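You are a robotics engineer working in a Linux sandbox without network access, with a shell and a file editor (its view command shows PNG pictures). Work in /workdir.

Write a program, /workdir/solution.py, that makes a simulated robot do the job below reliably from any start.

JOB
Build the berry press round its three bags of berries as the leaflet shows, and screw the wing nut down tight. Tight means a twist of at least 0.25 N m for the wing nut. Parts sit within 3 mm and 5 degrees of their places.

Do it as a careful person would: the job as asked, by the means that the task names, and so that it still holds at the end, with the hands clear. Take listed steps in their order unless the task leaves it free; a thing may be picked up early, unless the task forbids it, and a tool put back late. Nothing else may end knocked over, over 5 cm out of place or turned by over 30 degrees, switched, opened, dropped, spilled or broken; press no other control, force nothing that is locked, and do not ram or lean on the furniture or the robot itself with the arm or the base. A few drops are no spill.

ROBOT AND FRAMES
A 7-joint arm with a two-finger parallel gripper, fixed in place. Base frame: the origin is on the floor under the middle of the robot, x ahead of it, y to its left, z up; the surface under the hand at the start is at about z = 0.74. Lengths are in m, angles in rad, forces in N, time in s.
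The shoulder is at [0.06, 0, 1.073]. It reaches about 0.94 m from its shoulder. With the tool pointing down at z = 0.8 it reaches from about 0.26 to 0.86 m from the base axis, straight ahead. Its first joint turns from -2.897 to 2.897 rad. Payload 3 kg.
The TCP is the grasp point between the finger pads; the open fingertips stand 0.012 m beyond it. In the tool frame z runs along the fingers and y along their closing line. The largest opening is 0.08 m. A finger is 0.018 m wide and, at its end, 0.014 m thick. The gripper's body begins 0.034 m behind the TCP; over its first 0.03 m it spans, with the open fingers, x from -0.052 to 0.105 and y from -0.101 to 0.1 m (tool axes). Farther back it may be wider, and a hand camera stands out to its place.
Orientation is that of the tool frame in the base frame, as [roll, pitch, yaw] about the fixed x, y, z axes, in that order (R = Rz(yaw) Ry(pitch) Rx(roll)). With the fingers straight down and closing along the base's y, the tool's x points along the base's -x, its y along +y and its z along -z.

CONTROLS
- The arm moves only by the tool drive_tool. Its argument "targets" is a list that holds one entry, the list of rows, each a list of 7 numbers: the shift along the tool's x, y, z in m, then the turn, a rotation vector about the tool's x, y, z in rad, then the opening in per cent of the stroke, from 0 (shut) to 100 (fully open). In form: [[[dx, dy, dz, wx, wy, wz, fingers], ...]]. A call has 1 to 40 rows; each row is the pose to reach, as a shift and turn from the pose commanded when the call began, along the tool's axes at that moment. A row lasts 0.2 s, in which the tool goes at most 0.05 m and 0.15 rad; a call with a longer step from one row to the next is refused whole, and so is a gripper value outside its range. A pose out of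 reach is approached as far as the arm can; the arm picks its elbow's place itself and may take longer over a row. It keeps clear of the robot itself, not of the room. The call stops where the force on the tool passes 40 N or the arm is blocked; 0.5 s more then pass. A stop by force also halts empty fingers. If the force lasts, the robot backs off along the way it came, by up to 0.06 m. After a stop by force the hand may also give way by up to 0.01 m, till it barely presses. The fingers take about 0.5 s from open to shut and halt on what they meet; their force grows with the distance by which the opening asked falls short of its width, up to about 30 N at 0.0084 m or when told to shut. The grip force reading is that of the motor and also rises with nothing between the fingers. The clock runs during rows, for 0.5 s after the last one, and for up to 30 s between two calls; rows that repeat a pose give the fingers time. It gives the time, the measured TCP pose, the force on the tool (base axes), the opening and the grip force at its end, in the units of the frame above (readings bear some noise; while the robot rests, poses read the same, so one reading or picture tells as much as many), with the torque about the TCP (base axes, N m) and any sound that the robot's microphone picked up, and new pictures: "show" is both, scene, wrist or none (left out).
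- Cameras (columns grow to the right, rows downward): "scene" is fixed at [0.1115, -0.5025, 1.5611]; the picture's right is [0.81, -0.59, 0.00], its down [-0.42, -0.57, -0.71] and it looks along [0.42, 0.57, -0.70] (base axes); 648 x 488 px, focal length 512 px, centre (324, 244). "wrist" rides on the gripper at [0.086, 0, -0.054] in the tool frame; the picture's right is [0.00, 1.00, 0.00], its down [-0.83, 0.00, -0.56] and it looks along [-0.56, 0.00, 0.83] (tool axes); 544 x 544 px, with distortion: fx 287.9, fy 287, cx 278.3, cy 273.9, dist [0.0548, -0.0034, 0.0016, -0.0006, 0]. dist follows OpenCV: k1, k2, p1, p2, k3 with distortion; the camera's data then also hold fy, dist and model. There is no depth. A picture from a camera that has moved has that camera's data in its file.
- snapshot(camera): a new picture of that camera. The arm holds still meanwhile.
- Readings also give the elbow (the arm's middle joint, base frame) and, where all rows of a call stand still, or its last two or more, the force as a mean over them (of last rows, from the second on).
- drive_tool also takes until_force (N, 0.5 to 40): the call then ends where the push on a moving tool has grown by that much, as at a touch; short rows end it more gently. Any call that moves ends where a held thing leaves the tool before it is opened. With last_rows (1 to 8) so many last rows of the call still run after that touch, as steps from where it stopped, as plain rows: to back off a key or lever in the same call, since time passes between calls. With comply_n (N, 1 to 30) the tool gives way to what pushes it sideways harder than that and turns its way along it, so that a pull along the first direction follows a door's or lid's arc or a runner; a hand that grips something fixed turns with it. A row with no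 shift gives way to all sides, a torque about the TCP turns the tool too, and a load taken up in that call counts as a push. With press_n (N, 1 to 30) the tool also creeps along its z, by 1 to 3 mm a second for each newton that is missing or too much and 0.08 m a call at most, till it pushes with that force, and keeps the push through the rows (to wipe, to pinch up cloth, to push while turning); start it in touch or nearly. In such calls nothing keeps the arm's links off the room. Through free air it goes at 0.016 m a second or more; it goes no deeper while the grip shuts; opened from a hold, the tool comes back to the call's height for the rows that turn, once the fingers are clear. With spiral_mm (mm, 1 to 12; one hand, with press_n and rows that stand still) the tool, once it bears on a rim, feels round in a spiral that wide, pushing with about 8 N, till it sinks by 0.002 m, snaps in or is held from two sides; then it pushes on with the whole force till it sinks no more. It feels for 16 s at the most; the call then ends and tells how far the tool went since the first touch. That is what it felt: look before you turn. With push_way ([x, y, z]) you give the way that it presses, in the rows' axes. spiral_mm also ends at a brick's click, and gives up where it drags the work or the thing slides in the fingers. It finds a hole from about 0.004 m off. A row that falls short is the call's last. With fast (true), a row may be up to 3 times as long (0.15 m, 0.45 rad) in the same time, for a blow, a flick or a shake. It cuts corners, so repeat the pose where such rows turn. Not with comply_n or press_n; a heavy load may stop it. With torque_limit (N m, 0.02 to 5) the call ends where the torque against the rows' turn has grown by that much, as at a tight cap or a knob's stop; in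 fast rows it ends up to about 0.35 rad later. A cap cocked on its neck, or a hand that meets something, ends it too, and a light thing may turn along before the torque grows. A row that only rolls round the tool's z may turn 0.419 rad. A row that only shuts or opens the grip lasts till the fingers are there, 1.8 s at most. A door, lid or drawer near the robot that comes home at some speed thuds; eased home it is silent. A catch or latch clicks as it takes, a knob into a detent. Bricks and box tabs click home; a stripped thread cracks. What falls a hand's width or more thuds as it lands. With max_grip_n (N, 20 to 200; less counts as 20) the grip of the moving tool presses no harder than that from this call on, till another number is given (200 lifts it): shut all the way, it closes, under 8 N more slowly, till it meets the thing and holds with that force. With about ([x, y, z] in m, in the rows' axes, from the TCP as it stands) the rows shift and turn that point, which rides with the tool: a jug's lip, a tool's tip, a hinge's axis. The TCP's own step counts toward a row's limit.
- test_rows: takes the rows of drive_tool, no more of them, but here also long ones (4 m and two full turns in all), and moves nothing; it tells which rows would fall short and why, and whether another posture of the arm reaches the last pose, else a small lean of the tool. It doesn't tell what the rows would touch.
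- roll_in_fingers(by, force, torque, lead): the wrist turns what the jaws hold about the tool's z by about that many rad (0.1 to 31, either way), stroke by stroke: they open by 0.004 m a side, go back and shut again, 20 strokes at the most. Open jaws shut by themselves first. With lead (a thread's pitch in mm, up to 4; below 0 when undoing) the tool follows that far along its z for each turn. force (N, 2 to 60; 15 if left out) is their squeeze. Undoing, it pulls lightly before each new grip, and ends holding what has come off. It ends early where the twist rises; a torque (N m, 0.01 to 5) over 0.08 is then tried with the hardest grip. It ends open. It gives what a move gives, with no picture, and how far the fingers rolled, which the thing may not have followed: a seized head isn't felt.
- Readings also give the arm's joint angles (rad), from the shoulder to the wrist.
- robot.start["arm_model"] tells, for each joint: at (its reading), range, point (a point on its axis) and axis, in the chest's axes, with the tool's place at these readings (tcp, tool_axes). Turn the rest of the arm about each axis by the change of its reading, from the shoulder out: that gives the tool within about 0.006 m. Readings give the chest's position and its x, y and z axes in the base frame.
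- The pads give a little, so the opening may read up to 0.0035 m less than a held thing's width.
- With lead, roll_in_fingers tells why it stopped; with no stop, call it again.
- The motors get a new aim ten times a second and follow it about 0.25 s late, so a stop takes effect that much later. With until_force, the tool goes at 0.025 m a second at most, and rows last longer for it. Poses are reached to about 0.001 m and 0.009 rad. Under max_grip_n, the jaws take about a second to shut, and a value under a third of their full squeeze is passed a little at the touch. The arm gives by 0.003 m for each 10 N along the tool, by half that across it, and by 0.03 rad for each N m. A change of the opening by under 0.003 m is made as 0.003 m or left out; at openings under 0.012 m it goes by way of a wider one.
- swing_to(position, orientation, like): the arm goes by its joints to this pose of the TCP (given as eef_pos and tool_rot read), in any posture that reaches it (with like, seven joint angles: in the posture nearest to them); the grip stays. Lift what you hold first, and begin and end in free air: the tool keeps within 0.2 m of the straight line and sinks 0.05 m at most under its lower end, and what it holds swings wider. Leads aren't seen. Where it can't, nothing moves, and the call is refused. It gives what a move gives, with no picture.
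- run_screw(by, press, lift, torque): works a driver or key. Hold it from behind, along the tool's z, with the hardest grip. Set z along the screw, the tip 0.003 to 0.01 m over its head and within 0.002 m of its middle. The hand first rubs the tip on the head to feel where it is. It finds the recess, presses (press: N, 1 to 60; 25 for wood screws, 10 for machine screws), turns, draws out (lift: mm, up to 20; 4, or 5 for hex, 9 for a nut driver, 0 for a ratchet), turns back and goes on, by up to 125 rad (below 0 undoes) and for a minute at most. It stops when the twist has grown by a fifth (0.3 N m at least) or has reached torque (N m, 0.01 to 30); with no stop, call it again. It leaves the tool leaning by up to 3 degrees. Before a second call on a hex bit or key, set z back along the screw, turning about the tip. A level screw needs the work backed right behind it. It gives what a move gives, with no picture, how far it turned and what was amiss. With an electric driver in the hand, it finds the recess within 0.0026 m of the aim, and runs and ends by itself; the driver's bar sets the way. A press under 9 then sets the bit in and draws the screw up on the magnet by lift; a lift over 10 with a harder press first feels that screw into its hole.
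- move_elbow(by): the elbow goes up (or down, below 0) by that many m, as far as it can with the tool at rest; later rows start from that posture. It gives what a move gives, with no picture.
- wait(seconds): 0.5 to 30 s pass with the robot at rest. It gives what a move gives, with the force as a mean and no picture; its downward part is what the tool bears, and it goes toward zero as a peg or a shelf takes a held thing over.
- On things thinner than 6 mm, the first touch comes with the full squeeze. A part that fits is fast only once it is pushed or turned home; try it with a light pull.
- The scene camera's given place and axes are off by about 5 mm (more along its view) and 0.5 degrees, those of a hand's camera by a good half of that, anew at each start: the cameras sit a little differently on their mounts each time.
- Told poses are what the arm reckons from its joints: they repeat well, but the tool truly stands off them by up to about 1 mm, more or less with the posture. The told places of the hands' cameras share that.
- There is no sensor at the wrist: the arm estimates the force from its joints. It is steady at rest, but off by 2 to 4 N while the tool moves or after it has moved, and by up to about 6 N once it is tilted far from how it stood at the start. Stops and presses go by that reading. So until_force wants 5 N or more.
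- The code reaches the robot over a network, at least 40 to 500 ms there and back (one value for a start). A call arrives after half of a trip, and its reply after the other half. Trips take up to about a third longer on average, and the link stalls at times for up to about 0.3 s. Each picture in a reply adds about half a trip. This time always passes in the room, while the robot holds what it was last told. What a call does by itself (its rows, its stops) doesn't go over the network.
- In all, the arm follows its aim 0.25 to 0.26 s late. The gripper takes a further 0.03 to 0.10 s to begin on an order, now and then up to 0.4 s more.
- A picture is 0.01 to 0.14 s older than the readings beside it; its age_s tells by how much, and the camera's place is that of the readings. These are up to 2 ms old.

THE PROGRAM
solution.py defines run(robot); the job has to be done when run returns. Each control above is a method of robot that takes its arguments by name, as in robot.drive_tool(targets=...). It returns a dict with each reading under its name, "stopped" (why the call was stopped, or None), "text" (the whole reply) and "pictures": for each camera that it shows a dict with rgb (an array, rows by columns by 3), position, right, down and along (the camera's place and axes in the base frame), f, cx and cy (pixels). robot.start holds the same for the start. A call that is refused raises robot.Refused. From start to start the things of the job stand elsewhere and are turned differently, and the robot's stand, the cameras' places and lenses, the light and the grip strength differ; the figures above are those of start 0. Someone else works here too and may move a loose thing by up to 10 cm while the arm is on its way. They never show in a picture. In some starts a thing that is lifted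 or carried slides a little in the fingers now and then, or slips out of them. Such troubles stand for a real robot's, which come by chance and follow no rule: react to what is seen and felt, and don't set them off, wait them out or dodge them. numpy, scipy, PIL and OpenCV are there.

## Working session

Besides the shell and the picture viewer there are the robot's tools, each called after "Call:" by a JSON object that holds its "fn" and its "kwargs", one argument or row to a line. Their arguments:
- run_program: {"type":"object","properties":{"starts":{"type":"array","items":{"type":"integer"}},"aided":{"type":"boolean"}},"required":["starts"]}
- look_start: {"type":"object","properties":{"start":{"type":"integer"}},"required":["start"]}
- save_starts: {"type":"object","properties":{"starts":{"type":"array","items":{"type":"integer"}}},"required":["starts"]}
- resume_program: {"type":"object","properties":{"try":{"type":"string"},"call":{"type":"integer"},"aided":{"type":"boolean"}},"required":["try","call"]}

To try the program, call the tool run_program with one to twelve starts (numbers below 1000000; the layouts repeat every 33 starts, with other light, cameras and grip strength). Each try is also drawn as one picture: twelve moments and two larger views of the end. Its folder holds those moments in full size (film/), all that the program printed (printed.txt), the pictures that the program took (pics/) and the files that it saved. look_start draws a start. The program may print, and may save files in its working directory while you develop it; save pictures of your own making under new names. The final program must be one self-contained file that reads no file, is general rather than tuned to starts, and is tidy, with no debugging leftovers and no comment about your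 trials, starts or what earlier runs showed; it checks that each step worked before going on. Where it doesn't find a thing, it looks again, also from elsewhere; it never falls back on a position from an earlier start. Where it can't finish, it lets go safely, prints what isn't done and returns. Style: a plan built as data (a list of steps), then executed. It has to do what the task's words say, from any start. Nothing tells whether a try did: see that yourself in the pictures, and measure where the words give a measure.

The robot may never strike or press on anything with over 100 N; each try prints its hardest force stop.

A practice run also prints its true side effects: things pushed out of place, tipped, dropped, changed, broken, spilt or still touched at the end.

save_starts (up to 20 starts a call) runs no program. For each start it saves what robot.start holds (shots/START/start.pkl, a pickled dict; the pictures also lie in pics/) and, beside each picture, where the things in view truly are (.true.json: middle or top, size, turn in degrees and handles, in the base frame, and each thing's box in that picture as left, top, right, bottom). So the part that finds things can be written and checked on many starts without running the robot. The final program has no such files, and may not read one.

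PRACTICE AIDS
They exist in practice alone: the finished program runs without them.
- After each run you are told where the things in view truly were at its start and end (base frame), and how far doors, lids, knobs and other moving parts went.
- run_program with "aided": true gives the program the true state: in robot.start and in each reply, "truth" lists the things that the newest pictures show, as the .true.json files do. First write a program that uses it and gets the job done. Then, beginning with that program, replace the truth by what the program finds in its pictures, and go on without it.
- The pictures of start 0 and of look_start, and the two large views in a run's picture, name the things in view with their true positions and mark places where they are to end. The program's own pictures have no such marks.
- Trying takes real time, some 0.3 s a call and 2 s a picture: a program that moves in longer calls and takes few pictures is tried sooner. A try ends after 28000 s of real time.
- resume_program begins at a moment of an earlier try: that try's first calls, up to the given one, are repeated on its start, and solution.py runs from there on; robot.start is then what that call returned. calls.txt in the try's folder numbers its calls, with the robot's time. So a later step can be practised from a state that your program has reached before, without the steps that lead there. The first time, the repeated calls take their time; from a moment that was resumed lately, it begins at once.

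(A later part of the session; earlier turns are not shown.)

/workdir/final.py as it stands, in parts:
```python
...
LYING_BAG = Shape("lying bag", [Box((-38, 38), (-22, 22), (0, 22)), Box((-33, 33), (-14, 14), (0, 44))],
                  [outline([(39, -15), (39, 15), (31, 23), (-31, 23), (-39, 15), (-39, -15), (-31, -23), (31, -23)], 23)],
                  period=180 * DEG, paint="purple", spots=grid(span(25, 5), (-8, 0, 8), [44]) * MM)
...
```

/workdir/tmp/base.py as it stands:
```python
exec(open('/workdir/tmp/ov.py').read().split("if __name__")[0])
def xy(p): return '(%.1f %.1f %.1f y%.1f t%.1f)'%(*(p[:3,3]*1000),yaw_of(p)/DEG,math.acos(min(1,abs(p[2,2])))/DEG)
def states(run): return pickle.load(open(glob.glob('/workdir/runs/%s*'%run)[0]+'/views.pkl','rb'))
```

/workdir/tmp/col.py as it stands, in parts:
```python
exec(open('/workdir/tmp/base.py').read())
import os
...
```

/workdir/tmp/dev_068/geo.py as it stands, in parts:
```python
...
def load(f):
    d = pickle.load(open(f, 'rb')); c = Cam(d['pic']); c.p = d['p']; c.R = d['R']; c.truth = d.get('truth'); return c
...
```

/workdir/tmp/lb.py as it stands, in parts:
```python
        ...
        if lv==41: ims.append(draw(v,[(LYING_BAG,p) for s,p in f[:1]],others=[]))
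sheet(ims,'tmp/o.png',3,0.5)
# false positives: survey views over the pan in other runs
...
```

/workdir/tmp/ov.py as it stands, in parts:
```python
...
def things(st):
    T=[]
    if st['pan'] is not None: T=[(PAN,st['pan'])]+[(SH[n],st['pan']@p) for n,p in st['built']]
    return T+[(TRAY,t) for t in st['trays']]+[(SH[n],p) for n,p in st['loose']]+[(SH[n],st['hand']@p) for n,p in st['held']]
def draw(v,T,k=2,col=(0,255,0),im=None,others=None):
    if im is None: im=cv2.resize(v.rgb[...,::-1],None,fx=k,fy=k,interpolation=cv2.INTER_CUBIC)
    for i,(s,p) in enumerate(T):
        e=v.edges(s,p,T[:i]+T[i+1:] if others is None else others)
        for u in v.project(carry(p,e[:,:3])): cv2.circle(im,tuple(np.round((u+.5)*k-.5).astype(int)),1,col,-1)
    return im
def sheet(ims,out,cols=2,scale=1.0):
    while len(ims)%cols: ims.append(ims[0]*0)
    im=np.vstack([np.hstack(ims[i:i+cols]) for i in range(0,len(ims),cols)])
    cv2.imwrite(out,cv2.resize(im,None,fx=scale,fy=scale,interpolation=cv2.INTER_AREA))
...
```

Call:
{"fn": "run_program", "kwargs": {
  "starts": [207,208,209,210,211,212,213,214]
}}

```text
start 207: the program ran to its end; ended at 473 s after 163 calls; force stops 2, the hardest at 48 N; side effects: none; picture: runs/075_start207/film.png
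truly, at the start (base frame, m): berry press pan middle [0.643, 0.068, 0.837], turned -97.0 degrees; muslin berry bag middle [0.755, 0.448, 0.783], turned -91.0 degrees; muslin berry bag middle [0.753, 0.358, 0.783], turned -91.0 degrees; muslin berry bag middle [0.752, 0.268, 0.783], turned -91.0 degrees; press stave middle [0.575, 0.461, 0.801], turned -91.0 degrees; press stave middle [0.574, 0.411, 0.801], turned -91.0 degrees; press stave middle [0.573, 0.361, 0.801], turned -91.0 degrees; press stave middle [0.572, 0.311, 0.801], turned -91.0 degrees; press stave middle [0.572, 0.261, 0.801], turned -91.0 degrees; press stave middle [0.66, 0.459, 0.801], turned -91.0 degrees; press stave middle [0.659, 0.41, 0.801], turned -91.0 degrees; press stave middle [0.658, 0.36, 0.801], turned -91.0 degrees; press stave middle [0.657, 0.31, 0.801], turned -91.0 degrees; press stave middle [0.657, 0.26, 0.801], turned -91.0 degrees; basket hoop middle [0.684, -0.197, 0.754], turned -90.0 degrees; pressing board middle [0.524, -0.18, 0.758], turned -90.0 degrees
truly, at the end (base frame, m): berry press pan middle [0.643, 0.067, 0.837], turned -97.0 degrees; muslin berry bag middle [0.311, 0.483, 0.763], turned 33.0 degrees; muslin berry bag middle [0.65, 0.113, 0.811], turned 17.0 degrees; muslin berry bag middle [0.752, 0.268, 0.783], turned -91.0 degrees; press stave middle [0.575, 0.461, 0.801], turned -91.0 degrees; press stave middle [0.574, 0.411, 0.801], turned -91.0 degrees; press stave middle [0.573, 0.361, 0.801], turned -91.0 degrees; press stave middle [0.572, 0.311, 0.801], turned -91.0 degrees; press stave middle [0.572, 0.261, 0.801], turned -91.0 degrees; press stave middle [0.66, 0.459, 0.801], turned -91.0 degrees; press stave middle [0.659, 0.41,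 0.801], turned -91.0 degrees; press stave middle [0.658, 0.36, 0.801], turned -91.0 degrees; press stave middle [0.657, 0.31, 0.801], turned -91.0 degrees; press stave middle [0.657, 0.26, 0.801], turned -91.0 degrees; basket hoop middle [0.684, -0.197, 0.754], turned -90.0 degrees; pressing board middle [0.524, -0.18, 0.758], turned -90.0 degrees
[85 248s] !! stand bag 1 between the ribs: the fingers missed the lying bag
[111 314s] !! DROP bag (0.3 -6.1 223.0 y-25.3 t6.8)
[111 314s] !! stand bag 1 between the ribs: the bag slipped out of the fingers
[120 333s] !! stand bag 1 between the ribs: the bag does not sit in its place
[157 457s] !! stand bag 1 between the ribs: the arm was stopped: stopped in row 6: the force on the tool passed its limit at 48 N (the readings are from after the stop); 
[163 472s] !! Not done: stand bag 1 between the ribs; stand bag 2 between the ribs; stand bag 3 between the ribs
cpu 129

start 208: the program ran to its end; ended at 222 s after 98 calls; force stops 0; side effects: none; picture: runs/075_start208/film.png
truly, at the start (base frame, m): berry press pan middle [0.668, 0.095, 0.837], turned 88.0 degrees; muslin berry bag middle [0.735, 0.504, 0.783], turned -93.0 degrees; muslin berry bag middle [0.729, 0.414, 0.783], turned -93.0 degrees; muslin berry bag middle [0.724, 0.324, 0.783], turned -93.0 degrees; press stave middle [0.556, 0.525, 0.801], turned -93.0 degrees; press stave middle [0.553, 0.475, 0.801], turned -93.0 degrees; press stave middle [0.55, 0.425, 0.801], turned -93.0 degrees; press stave middle [0.547, 0.375, 0.801], turned -93.0 degrees; press stave middle [0.544, 0.325, 0.801], turned -93.0 degrees; press stave middle [0.641, 0.52, 0.801], turned -93.0 degrees; press stave middle [0.638, 0.47, 0.801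], turned -93.0 degrees; press stave middle [0.635, 0.42, 0.801], turned -93.0 degrees; press stave middle [0.632, 0.37, 0.801], turned -93.0 degrees; press stave middle [0.629, 0.32, 0.801], turned -93.0 degrees; basket hoop middle [0.691, -0.221, 0.754], turned -106.0 degrees; pressing board middle [0.542, -0.159, 0.758], turned -106.0 degrees
truly, at the end (base frame, m): berry press pan middle [0.668, 0.095, 0.837], turned 88.0 degrees; muslin berry bag middle [0.672, 0.125, 0.815], turned 147.0 degrees; muslin berry bag middle [0.62, 0.096, 0.815], turned -105.0 degrees; muslin berry bag middle [0.67, 0.066, 0.815], turned 22.0 degrees; press stave middle [0.556, 0.525, 0.801], turned -93.0 degrees; press stave middle [0.553, 0.475, 0.801], turned -93.0 degrees; press stave middle [0.55, 0.425, 0.801], turned -93.0 degrees; press stave middle [0.547, 0.375, 0.801], turned -93.0 degrees; press stave middle [0.544, 0.325, 0.801], turned -93.0 degrees; press stave middle [0.641, 0.52, 0.801], turned -93.0 degrees; press stave middle [0.638, 0.47, 0.801], turned -93.0 degrees; press stave middle [0.635, 0.42, 0.801], turned -93.0 degrees; press stave middle [0.632, 0.37, 0.801], turned -93.0 degrees; press stave middle [0.629, 0.32, 0.801], turned -93.0 degrees; basket hoop middle [0.691, -0.221, 0.754], turned -106.0 degrees; pressing board middle [0.542, -0.159, 0.758], turned -106.0 degrees
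[34 88s] !! DROP bag (17.2 29.2 211.4 y-120.3 t0.3)
[34 88s] !! stand bag 1 between the ribs: the bag slipped out of the fingers
[77 180s] !! DROP bag (17.1 -29.0 208.7 y120.1 t0.1)
[77 180s] !! stand bag 3 between the ribs: the bag slipped out of the fingers
[88 200s] !! stand bag 3 between the ribs: the bag sat askew and was taken out again
[98 222s] !! The press is built and the wing nut is tight.
cpu 27

start 209: the program ran to its end; ended at 204 s after 82 calls; force stops 0; side effects: none; picture: runs/075_start209/film.png
truly, at the start (base frame, m): berry press pan middle [0.545, 0.151, 0.837], turned -69.0 degrees; muslin berry bag middle [0.673, 0.568, 0.783], turned -87.0 degrees; muslin berry bag middle [0.678, 0.478, 0.783], turned -87.0 degrees; muslin berry bag middle [0.683, 0.388, 0.783], turned -87.0 degrees; press stave middle [0.493, 0.568, 0.801], turned -87.0 degrees; press stave middle [0.496, 0.518, 0.801], turned -87.0 degrees; press stave middle [0.498, 0.468, 0.801], turned -87.0 degrees; press stave middle [0.501, 0.418, 0.801], turned -87.0 degrees; press stave middle [0.504, 0.368, 0.801], turned -87.0 degrees; press stave middle [0.578, 0.572, 0.801], turned -87.0 degrees; press stave middle [0.58, 0.522, 0.801], turned -87.0 degrees; press stave middle [0.583, 0.473, 0.801], turned -87.0 degrees; press stave middle [0.586, 0.423, 0.801], turned -87.0 degrees; press stave middle [0.589, 0.373, 0.801], turned -87.0 degrees; basket hoop middle [0.631, -0.13, 0.754], turned -88.0 degrees; pressing board middle [0.47, -0.118, 0.758], turned -88.0 degrees
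truly, at the end (base frame, m): berry press pan middle [0.545, 0.151, 0.837], turned -69.0 degrees; muslin berry bag middle [0.554, 0.122, 0.815], turned -6.0 degrees; muslin berry bag middle [0.592, 0.169, 0.815], turned -177.0 degrees; muslin berry bag middle [0.532, 0.178, 0.815], turned -86.0 degrees; press stave middle [0.493, 0.568, 0.801], turned -87.0 degrees; press stave middle [0.496, 0.518, 0.801], turned -87.0 degrees; press stave middle [0.498, 0.468, 0.801], turned -87.0 degrees; press stave middle [0.501, 0.418, 0.801], turned -87.0 degrees; press stave middle [0.504, 0.368, 0.801], turned -87.0 degrees; press stave middle [0.578, 0.572, 0.801], turned -87.0 degrees; press stave middle [0.58, 0.522, 0.801], turned -87.0 degrees; press stave middle [0.583, 0.473, 0.801], turned -87.0 degrees; press stave middle [0.586, 0.423, 0.801], turned -87.0 degrees; press stave middle [0.589, 0.373, 0.801], turned -87.0 degrees; basket hoop middle [0.631, -0.13, 0.754], turned -88.0 degrees; pressing board middle [0.47, -0.118, 0.758], turned -88.0 degrees
[32 85s] !! DROP bag (16.4 29.6 169.8 y-119.9 t0.3)
[32 85s] !! stand bag 1 between the ribs: the bag slipped out of the fingers
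[54 141s] !! DROP bag (-34.2 0.1 173.4 y69.7 t0.2)
[54 141s] !! stand bag 2 between the ribs: the bag slipped out of the fingers
[82 204s] !! The press is built and the wing nut is tight.
cpu 35

start 210: the program ran to its end; ended at 142 s after 70 calls; force stops 0; side effects: none; picture: runs/075_start210/film.png
truly, at the start (base frame, m): berry press pan middle [0.568, 0.082, 0.837], turned 93.0 degrees; muslin berry bag middle [0.705, 0.489, 0.783], turned -91.0 degrees; muslin berry bag middle [0.704, 0.399, 0.783], turned -91.0 degrees; muslin berry bag middle [0.702, 0.309, 0.783], turned -91.0 degrees; press stave middle [0.525, 0.502, 0.801], turned -91.0 degrees; press stave middle [0.524, 0.452, 0.801], turned -91.0 degrees; press stave middle [0.524, 0.402, 0.801], turned -91.0 degrees; press stave middle [0.523, 0.352, 0.801], turned -91.0 degrees; press stave middle [0.522, 0.302, 0.801], turned -91.0 degrees; press stave middle [0.61, 0.5, 0.801], turned -91.0 degrees; press stave middle [0.609, 0.45, 0.801], turned -91.0 degrees; press stave middle [0.609, 0.4, 0.801], turned -91.0 degrees; press stave middle [0.608, 0.35, 0.801], turned -91.0 degrees; press stave middle [0.607, 0.3, 0.801], turned -91.0 degrees; basket hoop middle [0.649, -0.215, 0.754], turned -97.0 degrees; pressing board middle [0.492, -0.18, 0.758], turned -97.0 degrees
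truly, at the end (base frame, m): berry press pan middle [0.568, 0.082, 0.837], turned 93.0 degrees; muslin berry bag middle [0.569, 0.112, 0.815], turned -178.0 degrees; muslin berry bag middle [0.519, 0.08, 0.815], turned -68.0 degrees; muslin berry bag middle [0.573, 0.052, 0.815], turned 52.0 degrees; press stave middle [0.525, 0.502, 0.801], turned -91.0 degrees; press stave middle [0.524, 0.452, 0.801], turned -91.0 degrees; press stave middle [0.524, 0.402, 0.801], turned -91.0 degrees; press stave middle [0.523, 0.352, 0.801], turned -91.0 degrees; press stave middle [0.522, 0.302, 0.801], turned -91.0 degrees; press stave middle [0.61, 0.5, 0.801], turned -91.0 degrees; press stave middle [0.609, 0.45, 0.801], turned -91.0 degrees; press stave middle [0.609, 0.4, 0.801], turned -91.0 degrees; press stave middle [0.608, 0.35, 0.801], turned -91.0 degrees; press stave middle [0.607, 0.3, 0.801], turned -91.0 degrees; basket hoop middle [0.649, -0.215, 0.754], turned -97.0 degrees; pressing board middle [0.492, -0.18, 0.758], turned -97.0 degrees
[68 140s] !! DROP bag (17.1 -29.4 155.5 y140.0 t0.2)
[68 140s] !! stand bag 3 between the ribs: the bag slipped out of the fingers
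[70 142s] !! The press is built and the wing nut is tight.
cpu 17

start 211: the program ran to its end; ended at 400 s after 149 calls; force stops 0; side effects: none; picture: runs/075_start211/film.png
truly, at the start (base frame, m): berry press pan middle [0.532, 0.157, 0.837], turned -7.0 degrees; muslin berry bag middle [0.71, 0.545, 0.783], turned -90.0 degrees; muslin berry bag middle [0.71, 0.455, 0.783], turned -90.0 degrees; muslin berry bag middle [0.71, 0.365, 0.783], turned -90.0 degrees; press stave middle [0.53, 0.555, 0.801], turned -90.0 degrees; press stave middle [0.53, 0.505, 0.801], turned -90.0 degrees; press stave middle [0.53, 0.455, 0.801], turned -90.0 degrees; press stave middle [0.53, 0.405, 0.801], turned -90.0 degrees; press stave middle [0.53, 0.355, 0.801], turned -90.0 degrees; press stave middle [0.615, 0.555, 0.801], turned -90.0 degrees; press stave middle [0.615, 0.505, 0.801], turned -90.0 degrees; press stave middle [0.615, 0.455, 0.801], turned -90.0 degrees; press stave middle [0.615, 0.405, 0.801], turned -90.0 degrees; press stave middle [0.615, 0.355, 0.801], turned -90.0 degrees; basket hoop middle [0.632, -0.106, 0.754], turned -80.0 degrees; pressing board middle [0.471, -0.117, 0.758], turned -80.0 degrees
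truly, at the end (base frame, m): berry press pan middle [0.532, 0.157, 0.837], turned -7.0 degrees; muslin berry bag middle [0.563, 0.152, 0.815], turned 53.0 degrees; muslin berry bag middle [0.564, 0.243, 0.831], turned -118.0 degrees; muslin berry bag middle [0.709, 0.366, 0.783], turned -90.0 degrees; press stave middle [0.53, 0.555, 0.801], turned -90.0 degrees; press stave middle [0.53, 0.505, 0.801], turned -90.0 degrees; press stave middle [0.53, 0.455, 0.801], turned -90.0 degrees; press stave middle [0.53, 0.405, 0.801], turned -90.0 degrees; press stave middle [0.53, 0.355, 0.801], turned -90.0 degrees; press stave middle [0.615, 0.555, 0.801], turned -90.0 degrees; press stave middle [0.615, 0.505, 0.801], turned -90.0 degrees; press stave middle [0.615, 0.455, 0.801], turned -90.0 degrees; press stave middle [0.615, 0.405, 0.801], turned -90.0 degrees; press stave middle [0.615, 0.355, 0.801], turned -90.0 degrees; basket hoop middle [0.632, -0.106, 0.754], turned -80.0 degrees; pressing board middle [0.471, -0.117, 0.758], turned -80.0 degrees
[97 250s] !! stand bag 2 between the ribs: the lying bag is not where it was seen
[134 360s] !! stand bag 2 between the ribs: the arm was stopped: stopped in row 12: the force on the tool changed by as much as was asked; the commanded pose now lies on 
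[137 368s] !! stand bag 2 between the ribs: the arm was stopped: stopped in row 9: the force on the tool changed by as much as was asked; the commanded pose now lies on t
[140 378s] !! stand bag 2 between the ribs: the arm was stopped: stopped in row 12: the force on the tool changed by as much as was asked; the commanded pose now lies on 
[143 386s] !! stand bag 2 between the ribs: the arm was stopped: stopped in row 9: the force on the tool changed by as much as was asked; the commanded pose now lies on t
[149 400s] !! Not done: stand bag 2 between the ribs; stand bag 3 between the ribs
cpu 133

start 212: the program ran to its end; ended at 328 s after 109 calls; force stops 1, the hardest at 40 N; side effects: none; picture: runs/075_start212/film.png
truly, at the start (base frame, m): berry press pan middle [0.552, 0.139, 0.837], turned -78.0 degrees; muslin berry bag middle [0.698, 0.531, 0.783], turned -95.0 degrees; muslin berry bag middle [0.69, 0.442, 0.783], turned -95.0 degrees; muslin berry bag middle [0.682, 0.352, 0.783], turned -95.0 degrees; press stave middle [0.52, 0.557, 0.801], turned -95.0 degrees; press stave middle [0.515, 0.507, 0.801], turned -95.0 degrees; press stave middle [0.511, 0.457, 0.801], turned -95.0 degrees; press stave middle [0.507, 0.408, 0.801], turned -95.0 degrees; press stave middle [0.502, 0.358, 0.801], turned -95.0 degrees; press stave middle [0.605, 0.55, 0.801], turned -95.0 degrees; press stave middle [0.6, 0.5, 0.801], turned -95.0 degrees; press stave middle [0.596, 0.45, 0.801], turned -95.0 degrees; press stave middle [0.591, 0.4, 0.801], turned -95.0 degrees; press stave middle [0.587, 0.35, 0.801], turned -95.0 degrees; basket hoop middle [0.632, -0.148, 0.754], turned -80.0 degrees; pressing board middle [0.471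, -0.159, 0.758], turned -80.0 degrees
truly, at the end (base frame, m): berry press pan middle [0.552, 0.139, 0.837], turned -78.0 degrees; muslin berry bag middle [0.614, 0.13, 0.812], turned 44.0 degrees; muslin berry bag middle [0.69, 0.442, 0.783], turned -95.0 degrees; muslin berry bag middle [0.682, 0.352, 0.783], turned -95.0 degrees; press stave middle [0.52, 0.557, 0.801], turned -95.0 degrees; press stave middle [0.515, 0.507, 0.801], turned -95.0 degrees; press stave middle [0.511, 0.457, 0.801], turned -95.0 degrees; press stave middle [0.507, 0.408, 0.801], turned -95.0 degrees; press stave middle [0.502, 0.358, 0.801], turned -95.0 degrees; press stave middle [0.605, 0.55, 0.801], turned -95.0 degrees; press stave middle [0.6, 0.5, 0.801], turned -95.0 degrees; press stave middle [0.596, 0.45, 0.801], turned -95.0 degrees; press stave middle [0.591, 0.4, 0.801], turned -95.0 degrees; press stave middle [0.587, 0.35, 0.801], turned -95.0 degrees; basket hoop middle [0.632, -0.148, 0.754], turned -80.0 degrees; pressing board middle [0.471, -0.159, 0.758], turned -80.0 degrees
[76 219s] !! stand bag 1 between the ribs: the hand cannot get at the lying bag
[91 267s] !! stand bag 1 between the ribs: the fingers missed the lying bag
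[99 295s] !! stand bag 1 between the ribs: the fingers missed the lying bag
[108 324s] !! stand bag 1 between the ribs: the fingers missed the lying bag
[108 324s] !! stand bag 1 between the ribs: the hand cannot get at the lying bag
[109 328s] !! Not done: stand bag 1 between the ribs; stand bag 2 between the ribs; stand bag 3 between the ribs
cpu 62

start 213: the program ran to its end; ended at 962 s after 302 calls; force stops 3, the hardest at 57 N; side effects: none; picture: runs/075_start213/film.png
truly, at the start (base frame, m): berry press pan middle [0.667, 0.044, 0.837], turned 73.0 degrees; muslin berry bag middle [0.796, 0.459, 0.783], turned -91.0 degrees; muslin berry bag middle [0.795, 0.369, 0.783], turned -91.0 degrees; muslin berry bag middle [0.793, 0.279, 0.783], turned -91.0 degrees; press stave middle [0.617, 0.472, 0.801], turned -91.0 degrees; press stave middle [0.616, 0.422, 0.801], turned -91.0 degrees; press stave middle [0.615, 0.372, 0.801], turned -91.0 degrees; press stave middle [0.614, 0.322, 0.801], turned -91.0 degrees; press stave middle [0.613, 0.272, 0.801], turned -91.0 degrees; press stave middle [0.702, 0.471, 0.801], turned -91.0 degrees; press stave middle [0.701, 0.421, 0.801], turned -91.0 degrees; press stave middle [0.7, 0.371, 0.801], turned -91.0 degrees; press stave middle [0.699, 0.321, 0.801], turned -91.0 degrees; press stave middle [0.698, 0.271, 0.801], turned -91.0 degrees; basket hoop middle [0.753, -0.242, 0.754], turned -92.0 degrees; pressing board middle [0.594, -0.219, 0.758], turned -92.0 degrees
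truly, at the end (base frame, m): berry press pan middle [0.667, 0.044, 0.837], turned 73.0 degrees; muslin berry bag middle [0.301, 0.483, 0.763], turned -109.0 degrees; muslin berry bag middle [0.663, 0.083, 0.823], turned -158.0 degrees; muslin berry bag middle [0.765, 0.278, 0.783], turned -91.0 degrees; press stave middle [0.59, 0.473, 0.801], turned -92.0 degrees; press stave middle [0.588, 0.423, 0.801], turned -92.0 degrees; press stave middle [0.586, 0.373, 0.801], turned -91.0 degrees; press stave middle [0.585, 0.322, 0.801], turned -91.0 degrees; press stave middle [0.585, 0.272, 0.801], turned -91.0 degrees; press stave middle [0.675, 0.47, 0.801], turned -92.0 degrees; press stave middle [0.673, 0.42, 0.801], turned -92.0 degrees; press stave middle [0.671, 0.37, 0.801], turned -91.0 degrees; press stave middle [0.67, 0.32, 0.801], turned -91.0 degrees; press stave middle [0.67, 0.27, 0.801], turned -91.0 degrees; basket hoop middle [0.753, -0.242, 0.754], turned -92.0 degrees; pressing board middle [0.594, -0.219, 0.758], turned -92.0 degrees
[220 679s] !! stand bag 1 between the ribs: the fingers missed the lying bag
[224 686s] !! stand bag 1 between the ribs: the lying bag is not where it was seen
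[252 792s] !! stand bag 1 between the ribs: the arm was stopped: stopped in row 5: the force on the tool passed its limit at 57 N (the readings are from after the stop); 
[260 808s] !! stand bag 1 between the ribs: the hand cannot get at the lying bag
[295 940s] !! stand bag 1 between the ribs: the arm was stopped: stopped in row 6: the force on the tool passed its limit at 50 N (the readings are from after the stop); 
[302 962s] !! Not done: stand bag 1 between the ribs; stand bag 2 between the ribs; stand bag 3 between the ribs
cpu 499

start 214: the program ran to its end; ended at 366 s after 140 calls; force stops 0; side effects: none; picture: runs/075_start214/film.png
truly, at the start (base frame, m): berry press pan middle [0.577, 0.023, 0.837], turned -93.0 degrees; muslin berry bag middle [0.686, 0.442, 0.783], turned -96.0 degrees; muslin berry bag middle [0.677, 0.353, 0.783], turned -96.0 degrees; muslin berry bag middle [0.667, 0.263, 0.783], turned -96.0 degrees; press stave middle [0.508, 0.472, 0.801], turned -96.0 degrees; press stave middle [0.503, 0.422, 0.801], turned -96.0 degrees; press stave middle [0.498, 0.373, 0.801], turned -96.0 degrees; press stave middle [0.492, 0.323, 0.801], turned -96.0 degrees; press stave middle [0.487, 0.273, 0.801], turned -96.0 degrees; press stave middle [0.593, 0.463, 0.801], turned -96.0 degrees; press stave middle [0.588, 0.413, 0.801], turned -96.0 degrees; press stave middle [0.582, 0.363, 0.801], turned -96.0 degrees; press stave middle [0.577, 0.314, 0.801], turned -96.0 degrees; press stave middle [0.571, 0.264, 0.801], turned -96.0 degrees; basket hoop middle [0.655, -0.243, 0.754], turned -88.0 degrees; pressing board middle [0.494, -0.231, 0.758], turned -88.0 degrees
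truly, at the end (base frame, m): berry press pan middle [0.577, 0.023, 0.837], turned -93.0 degrees; muslin berry bag middle [0.575, -0.008, 0.815], turned -129.0 degrees; muslin berry bag middle [0.628, 0.02, 0.815], turned -59.0 degrees; muslin berry bag middle [0.58, 0.053, 0.805], turned 116.0 degrees; press stave middle [0.508, 0.472, 0.801], turned -96.0 degrees; press stave middle [0.503, 0.422, 0.801], turned -96.0 degrees; press stave middle [0.498, 0.373, 0.801], turned -96.0 degrees; press stave middle [0.492, 0.323, 0.801], turned -96.0 degrees; press stave middle [0.487, 0.273, 0.801], turned -96.0 degrees; press stave middle [0.593, 0.463, 0.801], turned -96.0 degrees; press stave middle [0.588, 0.413, 0.801], turned -96.0 degrees; press stave middle [0.582, 0.363, 0.801], turned -96.0 degrees; press stave middle [0.577, 0.314, 0.801], turned -96.0 degrees; press stave middle [0.571, 0.264, 0.801], turned -96.0 degrees; basket hoop middle [0.655, -0.243, 0.754], turned -88.0 degrees; pressing board middle [0.494, -0.231, 0.758], turned -88.0 degrees
[107 259s] !! stand bag 3 between the ribs: the hand cannot get at the lying bag
[115 283s] !! stand bag 3 between the ribs: the hand cannot get at the lying bag
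[123 307s] !! stand bag 3 between the ribs: the hand cannot get at the lying bag
[131 332s] !! stand bag 3 between the ribs: the hand cannot get at the lying bag
[139 356s] !! stand bag 3 between the ribs: the hand cannot get at the lying bag
[140 366s] !! Not done: stand bag 3 between the ribs
cpu 106
```

```bash
cd /workdir && export OMP_NUM_THREADS=1 && for s in 207 211 212 213 214; do echo == $s; grep -E "!!|  down |  took|stood|stop \{'until" runs/075_start$s/log.txt | cut -c1-150 | head -32; done
```

```text
== 207
[26 68s]   took bag (755.4 447.0 813.0 y20.0 t17.0) gap 45.4
[30 81s] !! DROP bag (14.2 24.2 222.2 y-96.6 t1.4)
[30 81s] !! stand bag 1 between the ribs: the bag slipped out of the fingers
[39 100s] !! stand bag 1 between the ribs: the bag does not sit in its place
[41 104s]   down True lying bag3 (631.5 23.0 784.5 y-112.2 t0.0)
[49 129s]   down True lying bag3 (630.4 21.2 784.5 y-112.9 t0.0)
[54 145s] !! stand bag 1 between the ribs: the fingers missed the lying bag
[56 151s]   down True lying bag3 (630.1 20.6 784.5 y-113.5 t0.0)
[59 161s]   stop {'until_force': 10} [0.6258, 0.0147, 0.8156] F [-0.1, -2.3, 0.8] T [0.24, -0.09, 0.19] gap 0.076 stopped in row 17: touch; the comman
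[61 168s] !! stand bag 1 between the ribs: the fingers missed the lying bag
[63 175s]   down True lying bag3 (630.9 22.0 784.5 y-112.8 t0.0)
[67 189s]   stop {'until_force': 10} [0.6336, 0.0262, 0.8189] F [0.3, -1.0, -1.1] T [0.17, 0.02, 0.09] gap 0.076 stopped in row 17: touch; the command
[69 196s] !! stand bag 1 between the ribs: the fingers missed the lying bag
[69 196s] !! stand bag 1 between the ribs: the hand cannot get at the lying bag
[72 207s]   down True lying bag3 (630.1 20.7 784.5 y-112.0 t0.0)
[80 232s]   down True lying bag3 (630.4 21.6 784.5 y-112.4 t0.0)
[83 241s]   stop {'until_force': 10} [0.6239, 0.0021, 0.8161] F [-0.6, -0.2, 1.7] T [0.07, -0.02, 0.1] gap 0.0758 stopped in row 16: touch; the comman
[85 248s] !! stand bag 1 between the ribs: the fingers missed the lying bag
[87 254s]   down True lying bag3 (631.3 23.0 784.5 y-112.5 t0.0)
[92 271s]   took lying bag3 (626.9 16.3 811.1 y-138.0 t25.9) gap 54.9
[96 282s]   stop {'until_force': 7} [0.3069, 0.4955, 0.778] F [-1.5, 0.0, 0.7] T [0.26, 0.06, -0.1] gap 0.053 stopped in row 3: touch; the commanded p
[100 290s] stood (300.0 500.0 740.0 y-30.0 t0.0)
[108 304s]   took bag (753.5 357.0 813.0 y-30.0 t13.0) gap 45.4
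[111 314s] !! DROP bag (0.3 -6.1 223.0 y-25.3 t6.8)
[111 314s] !! stand bag 1 between the ribs: the bag slipped out of the fingers
[120 333s] !! stand bag 1 between the ribs: the bag does not sit in its place
[122 337s]   down True lying bag3 (651.1 111.5 784.5 y105.6 t0.0)
[146 426s]   down True lying bag3 (649.5 115.8 784.5 y107.2 t0.0)
[152 440s]   stop {'until_force': 10} [0.6489, 0.1162, 0.8141] F [-1.1, -0.6, 1.4] T [0.05, -0.14, 0.23] gap 0.076 stopped in row 16: the force on the
[154 446s]   took lying bag3 (648.8 116.6 811.4 y-105.3 t14.9) gap 54.7
[157 457s] !! stand bag 1 between the ribs: the arm was stopped: stopped in row 6: the force on the tool passed its limit at 48 N (the readings are fr
[163 472s] !! Not done: stand bag 1 between the ribs; stand bag 2 between the ribs; stand bag 3 between the ribs
== 211
[25 64s]   took bag (710.1 545.2 813.0 y40.0 t21.0) gap 45.5
[30 78s] !! DROP bag (16.6 30.4 148.3 y-120.1 t0.2)
[30 78s] !! stand bag 1 between the ribs: the bag slipped out of the fingers
[33 85s]   down False lying bag3 (533.8 172.3 740.0 y-97.2 t0.0)
[47 120s]   took bag (710.3 455.0 813.0 y-20.0 t13.0) gap 45.5
[50 125s] !! DROP bag (-75.8 20.6 222.4 y65.6 t0.5)
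[50 125s] !! stand bag 2 between the ribs: the bag slipped out of the fingers
[59 144s] !! stand bag 2 between the ribs: the bag does not sit in its place
[61 148s]   down True lying bag3 (502.2 116.4 784.5 y-39.1 t0.0)
[69 172s]   down False lying bag3 (502.2 116.4 784.5 y-39.1 t0.0)
[69 172s] !! stand bag 2 between the ribs: the lying bag is not where it was seen
[71 175s]   down True lying bag3 (501.4 156.3 784.5 y-68.4 t0.0)
[79 199s]   down False lying bag3 (501.4 156.3 784.5 y-68.4 t0.0)
[79 199s] !! stand bag 2 between the ribs: the lying bag is not where it was seen
[81 202s]   down True lying bag3 (501.8 157.3 784.5 y-75.5 t0.0)
[89 226s]   down True lying bag3 (502.6 148.5 784.5 y-93.3 t0.0)
[95 243s] !! stand bag 2 between the ribs: the fingers missed the lying bag
[97 250s]   down False lying bag3 (502.6 148.5 784.5 y-93.3 t0.0)
[97 250s] !! stand bag 2 between the ribs: the lying bag is not where it was seen
[99 252s]   down False lying bag3 (533.6 172.2 740.0 y-97.2 t0.0)
[131 350s]   took bag (710.4 365.1 813.0 y-50.0 t13.0) gap 45.5
[134 353s]   stop {'until_force': 12} [0.5376, 0.2059, 0.8843] F [2.1, -3.1, 0.5] T [0.23, 0.21, -0.06] gap 0.0455 stopped in row 12: touch; the comma
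[134 360s] !! stand bag 2 between the ribs: the arm was stopped: stopped in row 12: the force on the tool changed by as much as was asked; the command
[137 363s]   stop {'until_force': 12} [0.5381, 0.2068, 0.9302] F [-1.5, -2.2, 3.5] T [0.27, 0.12, 0.03] gap 0.0455 stopped in row 9: touch; the comman
[137 368s] !! stand bag 2 between the ribs: the arm was stopped: stopped in row 9: the force on the tool changed by as much as was asked; the commande
[140 370s]   stop {'until_force': 12} [0.5373, 0.2071, 0.8848] F [0.6, -1.0, 0.3] T [0.17, 0.04, 0.07] gap 0.0455 stopped in row 12: touch; the comman
[140 378s] !! stand bag 2 between the ribs: the arm was stopped: stopped in row 12: the force on the tool changed by as much as was asked; the command
[143 380s]   stop {'until_force': 12} [0.5376, 0.2059, 0.929] F [0.2, -4.0, 2.6] T [0.32, 0.19, 0.11] gap 0.0455 stopped in row 9: touch; the commande
[143 386s] !! stand bag 2 between the ribs: the arm was stopped: stopped in row 9: the force on the tool changed by as much as was asked; the commande
[149 400s] !! Not done: stand bag 2 between the ribs; stand bag 3 between the ribs
== 212
[27 74s]   took bag (698.3 531.5 813.0 y20.0 t21.0) gap 45.4
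[31 87s] !! DROP bag (-6.4 3.9 223.2 y-84.4 t7.6)
[31 87s] !! stand bag 1 between the ribs: the bag slipped out of the fingers
[40 108s] !! stand bag 1 between the ribs: the bag does not sit in its place
[42 113s]   down True lying bag3 (612.7 128.2 784.5 y149.4 t0.0)
[50 140s]   down True lying bag3 (612.7 128.5 784.5 y147.4 t0.0)
[55 155s] !! stand bag 1 between the ribs: the fingers missed the lying bag
[57 161s]   down True lying bag3 (613.3 130.3 784.5 y153.3 t0.0)
[63 179s]   stop {'until_force': 10} [0.5967, 0.1384, 0.8168] F [0.8, 2.5, 1.9] T [-0.26, -0.01, 0.17] gap 0.0761 stopped in row 17: touch; the comman
[65 186s] !! stand bag 1 between the ribs: the fingers missed the lying bag
[68 199s]   down True lying bag3 (613.7 130.4 784.5 y151.6 t0.0)
[76 219s] !! stand bag 1 between the ribs: the fingers missed the lying bag
[76 219s] !! stand bag 1 between the ribs: the hand cannot get at the lying bag
[78 224s]   down True lying bag3 (616.2 126.1 784.5 y147.4 t0.0)
[86 252s]   down True lying bag3 (613.4 130.9 784.5 y151.9 t0.0)
[89 260s]   stop {'until_force': 10} [0.6198, 0.126, 0.8148] F [1.3, 2.1, -0.1] T [-0.24, 0.05, 0.12] gap 0.0761 stopped in row 16: the force on the t
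[91 267s] !! stand bag 1 between the ribs: the fingers missed the lying bag
[93 272s]   down True lying bag3 (613.8 130.5 784.5 y151.3 t0.0)
[97 288s]   stop {'until_force': 10} [0.6101, 0.1326, 0.819] F [1.4, 2.2, 1.2] T [-0.17, 0.1, 0.17] gap 0.0761 stopped in row 17: touch; the commanded
[99 295s] !! stand bag 1 between the ribs: the fingers missed the lying bag
[102 307s]   down True lying bag3 (616.3 129.4 784.5 y150.4 t0.0)
[106 317s]   stop {'until_force': 10} [0.6355, 0.1203, 0.8164] F [1.1, 1.1, 0.8] T [-0.21, 0.05, 0.17] gap 0.0758 stopped in row 16: touch; the comman
[108 324s] !! stand bag 1 between the ribs: the fingers missed the lying bag
[108 324s] !! stand bag 1 between the ribs: the hand cannot get at the lying bag
[109 328s] !! Not done: stand bag 1 between the ribs; stand bag 2 between the ribs; stand bag 3 between the ribs
== 213
[73 238s]   took bag (769.1 457.8 813.0 y30.0 t21.0) gap 45.2
[76 246s] !! DROP bag (6.9 99.4 224.5 y-89.7 t6.3)
[76 246s] !! stand bag 1 between the ribs: the bag slipped out of the fingers
[85 266s] !! stand bag 1 between the ribs: the bag does not sit in its place
[87 270s]   down True lying bag3 (617.2 128.1 784.5 y-16.8 t0.0)
[111 359s]   down True lying bag3 (621.0 126.9 784.5 y-16.4 t0.0)
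[117 375s]   took lying bag3 (621.0 126.9 811.5 y-16.4 t0.0) gap 45.6
[121 388s]   stop {'until_force': 7} [0.2998, 0.4998, 0.7597] F [0.6, 1.7, -2.1] T [-0.02, 0.28, 0.0] gap 0.0456 stopped in row 9: touch; the commande
[125 397s] stood (300.0 500.0 740.0 y160.0 t0.0)
[134 415s]   took bag (766.3 368.1 813.0 y-30.0 t13.0) gap 45.2
[137 422s] !! DROP bag (17.1 55.8 222.2 y-44.5 t0.4)
[137 422s] !! stand bag 1 between the ribs: the bag slipped out of the fingers
[148 444s] !! stand bag 1 between the ribs: the bag does not sit in its place
[150 448s]   down True lying bag3 (678.4 72.5 784.5 y-78.6 t0.0)
[174 541s]   down True lying bag3 (672.6 27.9 784.5 y-130.4 t0.0)
[176 544s]   down True lying bag3 (661.6 12.3 784.5 y-142.2 t0.0)
[178 548s]   down True lying bag3 (636.0 -5.6 784.5 y-150.9 t0.0)
[180 551s]   down False lying bag3 (636.0 -5.6 784.5 y-150.9 t0.0)
[180 551s] !! stand bag 1 between the ribs: the lying bag is not where it was seen
[182 554s]   down True lying bag3 (679.3 67.8 784.5 y-76.3 t0.0)
[208 654s]   down True lying bag3 (650.7 19.2 784.5 y13.2 t0.0)
[210 657s]   down True lying bag3 (678.4 66.0 784.5 y-33.2 t0.0)
[212 661s]   down True lying bag3 (666.7 19.3 784.5 y1.2 t0.0)
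[214 664s]   down True lying bag3 (664.5 5.0 784.5 y13.7 t0.0)
[220 679s] !! stand bag 1 between the ribs: the fingers missed the lying bag
[222 683s]   down True lying bag3 (636.3 -6.0 784.5 y30.8 t0.0)
[224 686s]   down False lying bag3 (636.3 -6.0 784.5 y30.8 t0.0)
[224 686s] !! stand bag 1 between the ribs: the lying bag is not where it was seen
[226 690s]   down True lying bag3 (679.7 74.1 784.5 y-80.8 t0.0)
[250 784s]   down True lying bag3 (691.0 82.2 784.5 y-51.9 t0.0)
[252 792s] !! stand bag 1 between the ribs: the arm was stopped: stopped in row 5: the force on the tool passed its limit at 57 N (the readings are fr
[254 798s]   down True lying bag3 (649.1 73.6 784.5 y18.4 t0.0)
== 214
[24 61s]   took bag (686.1 442.3 813.0 y130.0 t13.0) gap 45.0
[29 69s]   stop {'until_force': 9.0} [0.5743, -0.0071, 0.8455] F [-0.6, 1.1, 2.0] T [-0.31, -0.04, 0.15] gap 0.045 stopped in row 11: touch; the comma
[41 92s]   took bag (676.1 352.7 813.0 y130.0 t13.0) gap 45.3
[46 101s] !! DROP bag (-33.7 -0.0 185.4 y-139.9 t0.1)
[46 101s] !! stand bag 2 between the ribs: the bag slipped out of the fingers
[49 109s]   down False lying bag3 (591.9 21.7 740.0 y177.1 t0.0)
[63 144s]   took bag (667.0 263.4 813.0 y20.0 t13.0) gap 45.6
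[66 150s] !! DROP bag (-2.6 -89.5 222.7 y129.6 t2.1)
[66 150s] !! stand bag 3 between the ribs: the bag slipped out of the fingers
[75 171s] !! stand bag 3 between the ribs: the bag does not sit in its place
[77 175s]   down True lying bag3 (581.4 53.7 784.5 y-154.1 t0.0)
[83 186s] !! stand bag 3 between the ribs: the hand cannot get at the lying bag
[85 198s]   down True lying bag3 (581.0 53.9 784.5 y-154.5 t0.0)
[91 210s] !! stand bag 3 between the ribs: the hand cannot get at the lying bag
[93 223s]   down True lying bag3 (581.3 53.8 784.5 y-155.0 t0.0)
[99 234s] !! stand bag 3 between the ribs: the hand cannot get at the lying bag
[101 248s]   down True lying bag3 (581.2 53.8 784.5 y-155.0 t0.0)
[107 259s] !! stand bag 3 between the ribs: the hand cannot get at the lying bag
[109 272s]   down True lying bag3 (581.2 54.1 784.5 y-154.3 t0.0)
[115 283s] !! stand bag 3 between the ribs: the hand cannot get at the lying bag
[117 296s]   down True lying bag3 (581.0 53.9 784.5 y-154.0 t0.0)
[123 307s] !! stand bag 3 between the ribs: the hand cannot get at the lying bag
[125 320s]   down True lying bag3 (581.2 54.3 784.5 y-154.9 t0.0)
[131 332s] !! stand bag 3 between the ribs: the hand cannot get at the lying bag
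[133 344s]   down True lying bag3 (581.2 53.7 784.5 y-154.4 t0.0)
[139 356s] !! stand bag 3 between the ribs: the hand cannot get at the lying bag
[140 366s] !! Not done: stand bag 3 between the ribs
```

```bash
cd /workdir && export OMP_NUM_THREADS=1 && cat > tmp/sh.py <<'E'
exec(open('/workdir/tmp/base.py').read())
ims=[]
for run,n in (('075_start207',49),('075_start207',146),('075_start211',61),('075_start212',50),('075_start213',111),('075_start213',150),('075_start214',77),('075_start207',158),('075_start211',34)):
    V=states(run); n=[v['n'] for v in V if v['n']<=n][-1]
    v,st=load(run,n); im=draw(v,[t for t in things(st) if t[0] is LYING_BAG],others=[]); cv2.putText(im,run[-3:]+' %d'%n,(10,40),0,1.3,(255,0,0),3); ims.append(im)
sheet(ims,'tmp/o.png',3,0.5)
E
python tmp/sh.py; grep -E "^(5[0-4]|15[2-9]) " runs/075_start207/all.txt | cut -c1-230
```

```text
50 136.6 drive_tool n24 last[25.0, 22.0, 116.8, -17.0, -29.4, 63.6, 95.6] {} -> [623.4, 1.3, 881.5] rpy[-13.1, 7.4, 96.3] F[-0.3, -1.5, 0.0] T[0.12, 0.07, -0.06] gap 0.0760 J[0.24, 0.44, -0.28, 1.96, 0.25, 1.02, -1.88] 
51 138.2 drive_tool n5 last[4.0, -6.9, 30.0, 0.0, -0.0, -0.0, 95.6] {} -> [623.5, 1.4, 850.6] rpy[-13.1, 7.4, 96.3] F[-0.3, -0.5, 1.1] T[0.19, -0.12, 0.03] gap 0.0760 J[0.23, 0.5, -0.27, 1.96, 0.27, 0.96, -1.9] 
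52 142.1 drive_tool n16 last[5.1, -8.8, 37.9, 0.0, 0.0, 0.0, 95.6] {'until_force': 10} -> [624.4, 1.7, 815.5] rpy[-12.3, 7.4, 96.5] F[-2.8, 0.5, 8.6] T[0.07, -0.51, 0.05] gap 0.0754 J[0.21, 0.56, -0.24, 1.96, 0.3, 0.88, -1.92] 
53 143.1 drive_tool n2 last[0.0, 0.0, 0.0, 0.0, 0.0, 0.0, 95.6] {} -> [624.4, 1.7, 815.5] rpy[-12.3, 7.4, 96.5] F[-2.8, 0.4, 8.4] T[0.08, -0.48, 0.05] gap 0.0754 J[0.21, 0.56, -0.24, 1.96, 0.3, 0.88, -1.92] 
54 144.6 drive_tool n4 last[-6.5, 11.2, -48.3, 0.0, 0.0, 0.0, 95.6] {} -> [623.1, 1.6, 861.5] rpy[-13.1, 7.4, 96.3] F[0.2, 0.5, -1.5] T[-0.08, 0.01, -0.01] gap 0.0760 J[0.25, 0.48, -0.29, 1.96, 0.27, 0.98, -1.9] 
152 443.7 drive_tool n16 last[-4.9, 8.7, 37.5, -0.0, -0.0, -0.0, 95.6] {'until_force': 10} -> [648.9, 116.2, 814.1] rpy[12.9, -7.3, 74.6] F[-1.1, -0.6, 1.4] T[0.05, -0.14, 0.23] gap 0.0760 J[0.14, 0.53, 0.06, 2.09, -0.59, 0.44, -0
153 444.9 drive_tool n2 last[0.0, 0.0, 0.0, 0.0, 0.0, 0.0, 0.0] {} -> [649.0, 116.4, 814.3] rpy[12.9, -7.3, 74.6] F[-1.0, -0.6, 1.4] T[0.14, -0.16, 0.12] gap 0.0547 J[0.14, 0.53, 0.06, 2.09, -0.59, 0.44, -0.6] 
154 446.2 drive_tool n3 last[3.1, -5.6, -24.2, -0.0, -0.0, -0.0, 0.0] {} -> [648.6, 116.4, 839.4] rpy[12.9, -7.3, 74.6] F[-0.4, -0.5, -2.9] T[0.17, -0.01, -0.09] gap 0.0547 J[0.12, 0.47, 0.08, 2.1, -0.56, 0.48, -0.63] 
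155 453.4 drive_tool n23 last[-269.3, 408.0, -181.9, -8.7, -12.7, -52.5, 0.0] {} -> [299.9, 500.7, 890.0] rpy[-0.1, -0.1, 128.1] F[-0.2, -0.7, -1.1] T[0.14, 0.03, 0.06] gap 0.0545 J[0.54, 0.35, 0.58, 2.19, -0.3, 0.68, -0.9] 
156 454.9 drive_tool n4 last[0.0, 0.3, 40.1, 13.0, 7.2, -0.0, 0.0] {} -> [299.9, 500.7, 849.4] rpy[12.8, -7.1, 127.7] F[0.3, -1.5, 1.0] T[0.13, 0.03, 0.15] gap 0.0545 J[0.76, 0.38, 0.36, 2.25, -0.76, 0.5, -0.48] 
157 456.6 drive_tool n6 last[-9.0, 16.1, 69.6, 0.0, 0.0, 0.0, 0.0] {} -> [301.9, 505.6, 804.9] rpy[13.4, -6.9, 127.4] F[-0.8, -1.6, 2.7] T[0.12, -0.04, 0.18] gap 0.0483 J[0.82, 0.5, 0.28, 2.2, -0.89, 0.44, -0.37] stopped in row 6:
158 463.1 drive_tool n29 last[520.7, -32.8, 31.6, -6.8, 12.2, 50.9, 0.0] {} -> [649.1, 115.9, 843.9] rpy[13.2, -7.0, 74.6] F[0.6, -1.5, 0.3] T[0.26, 0.17, 0.12] gap 0.0483 J[0.21, 0.46, -0.01, 2.12, -0.48, 0.46, -0.69] 
159 466.3 drive_tool n13 last[-4.0, 7.2, 30.9, -0.0, -0.0, -0.0, 0.0] {'until_force': 9.0} -> [648.6, 115.0, 813.2] rpy[13.0, -7.0, 74.6] F[0.1, -1.2, 4.7] T[0.22, 0.17, 0.25] gap 0.0481 J[0.22, 0.53, -0.03, 2.1, -0.51, 0.41, -0.6
```

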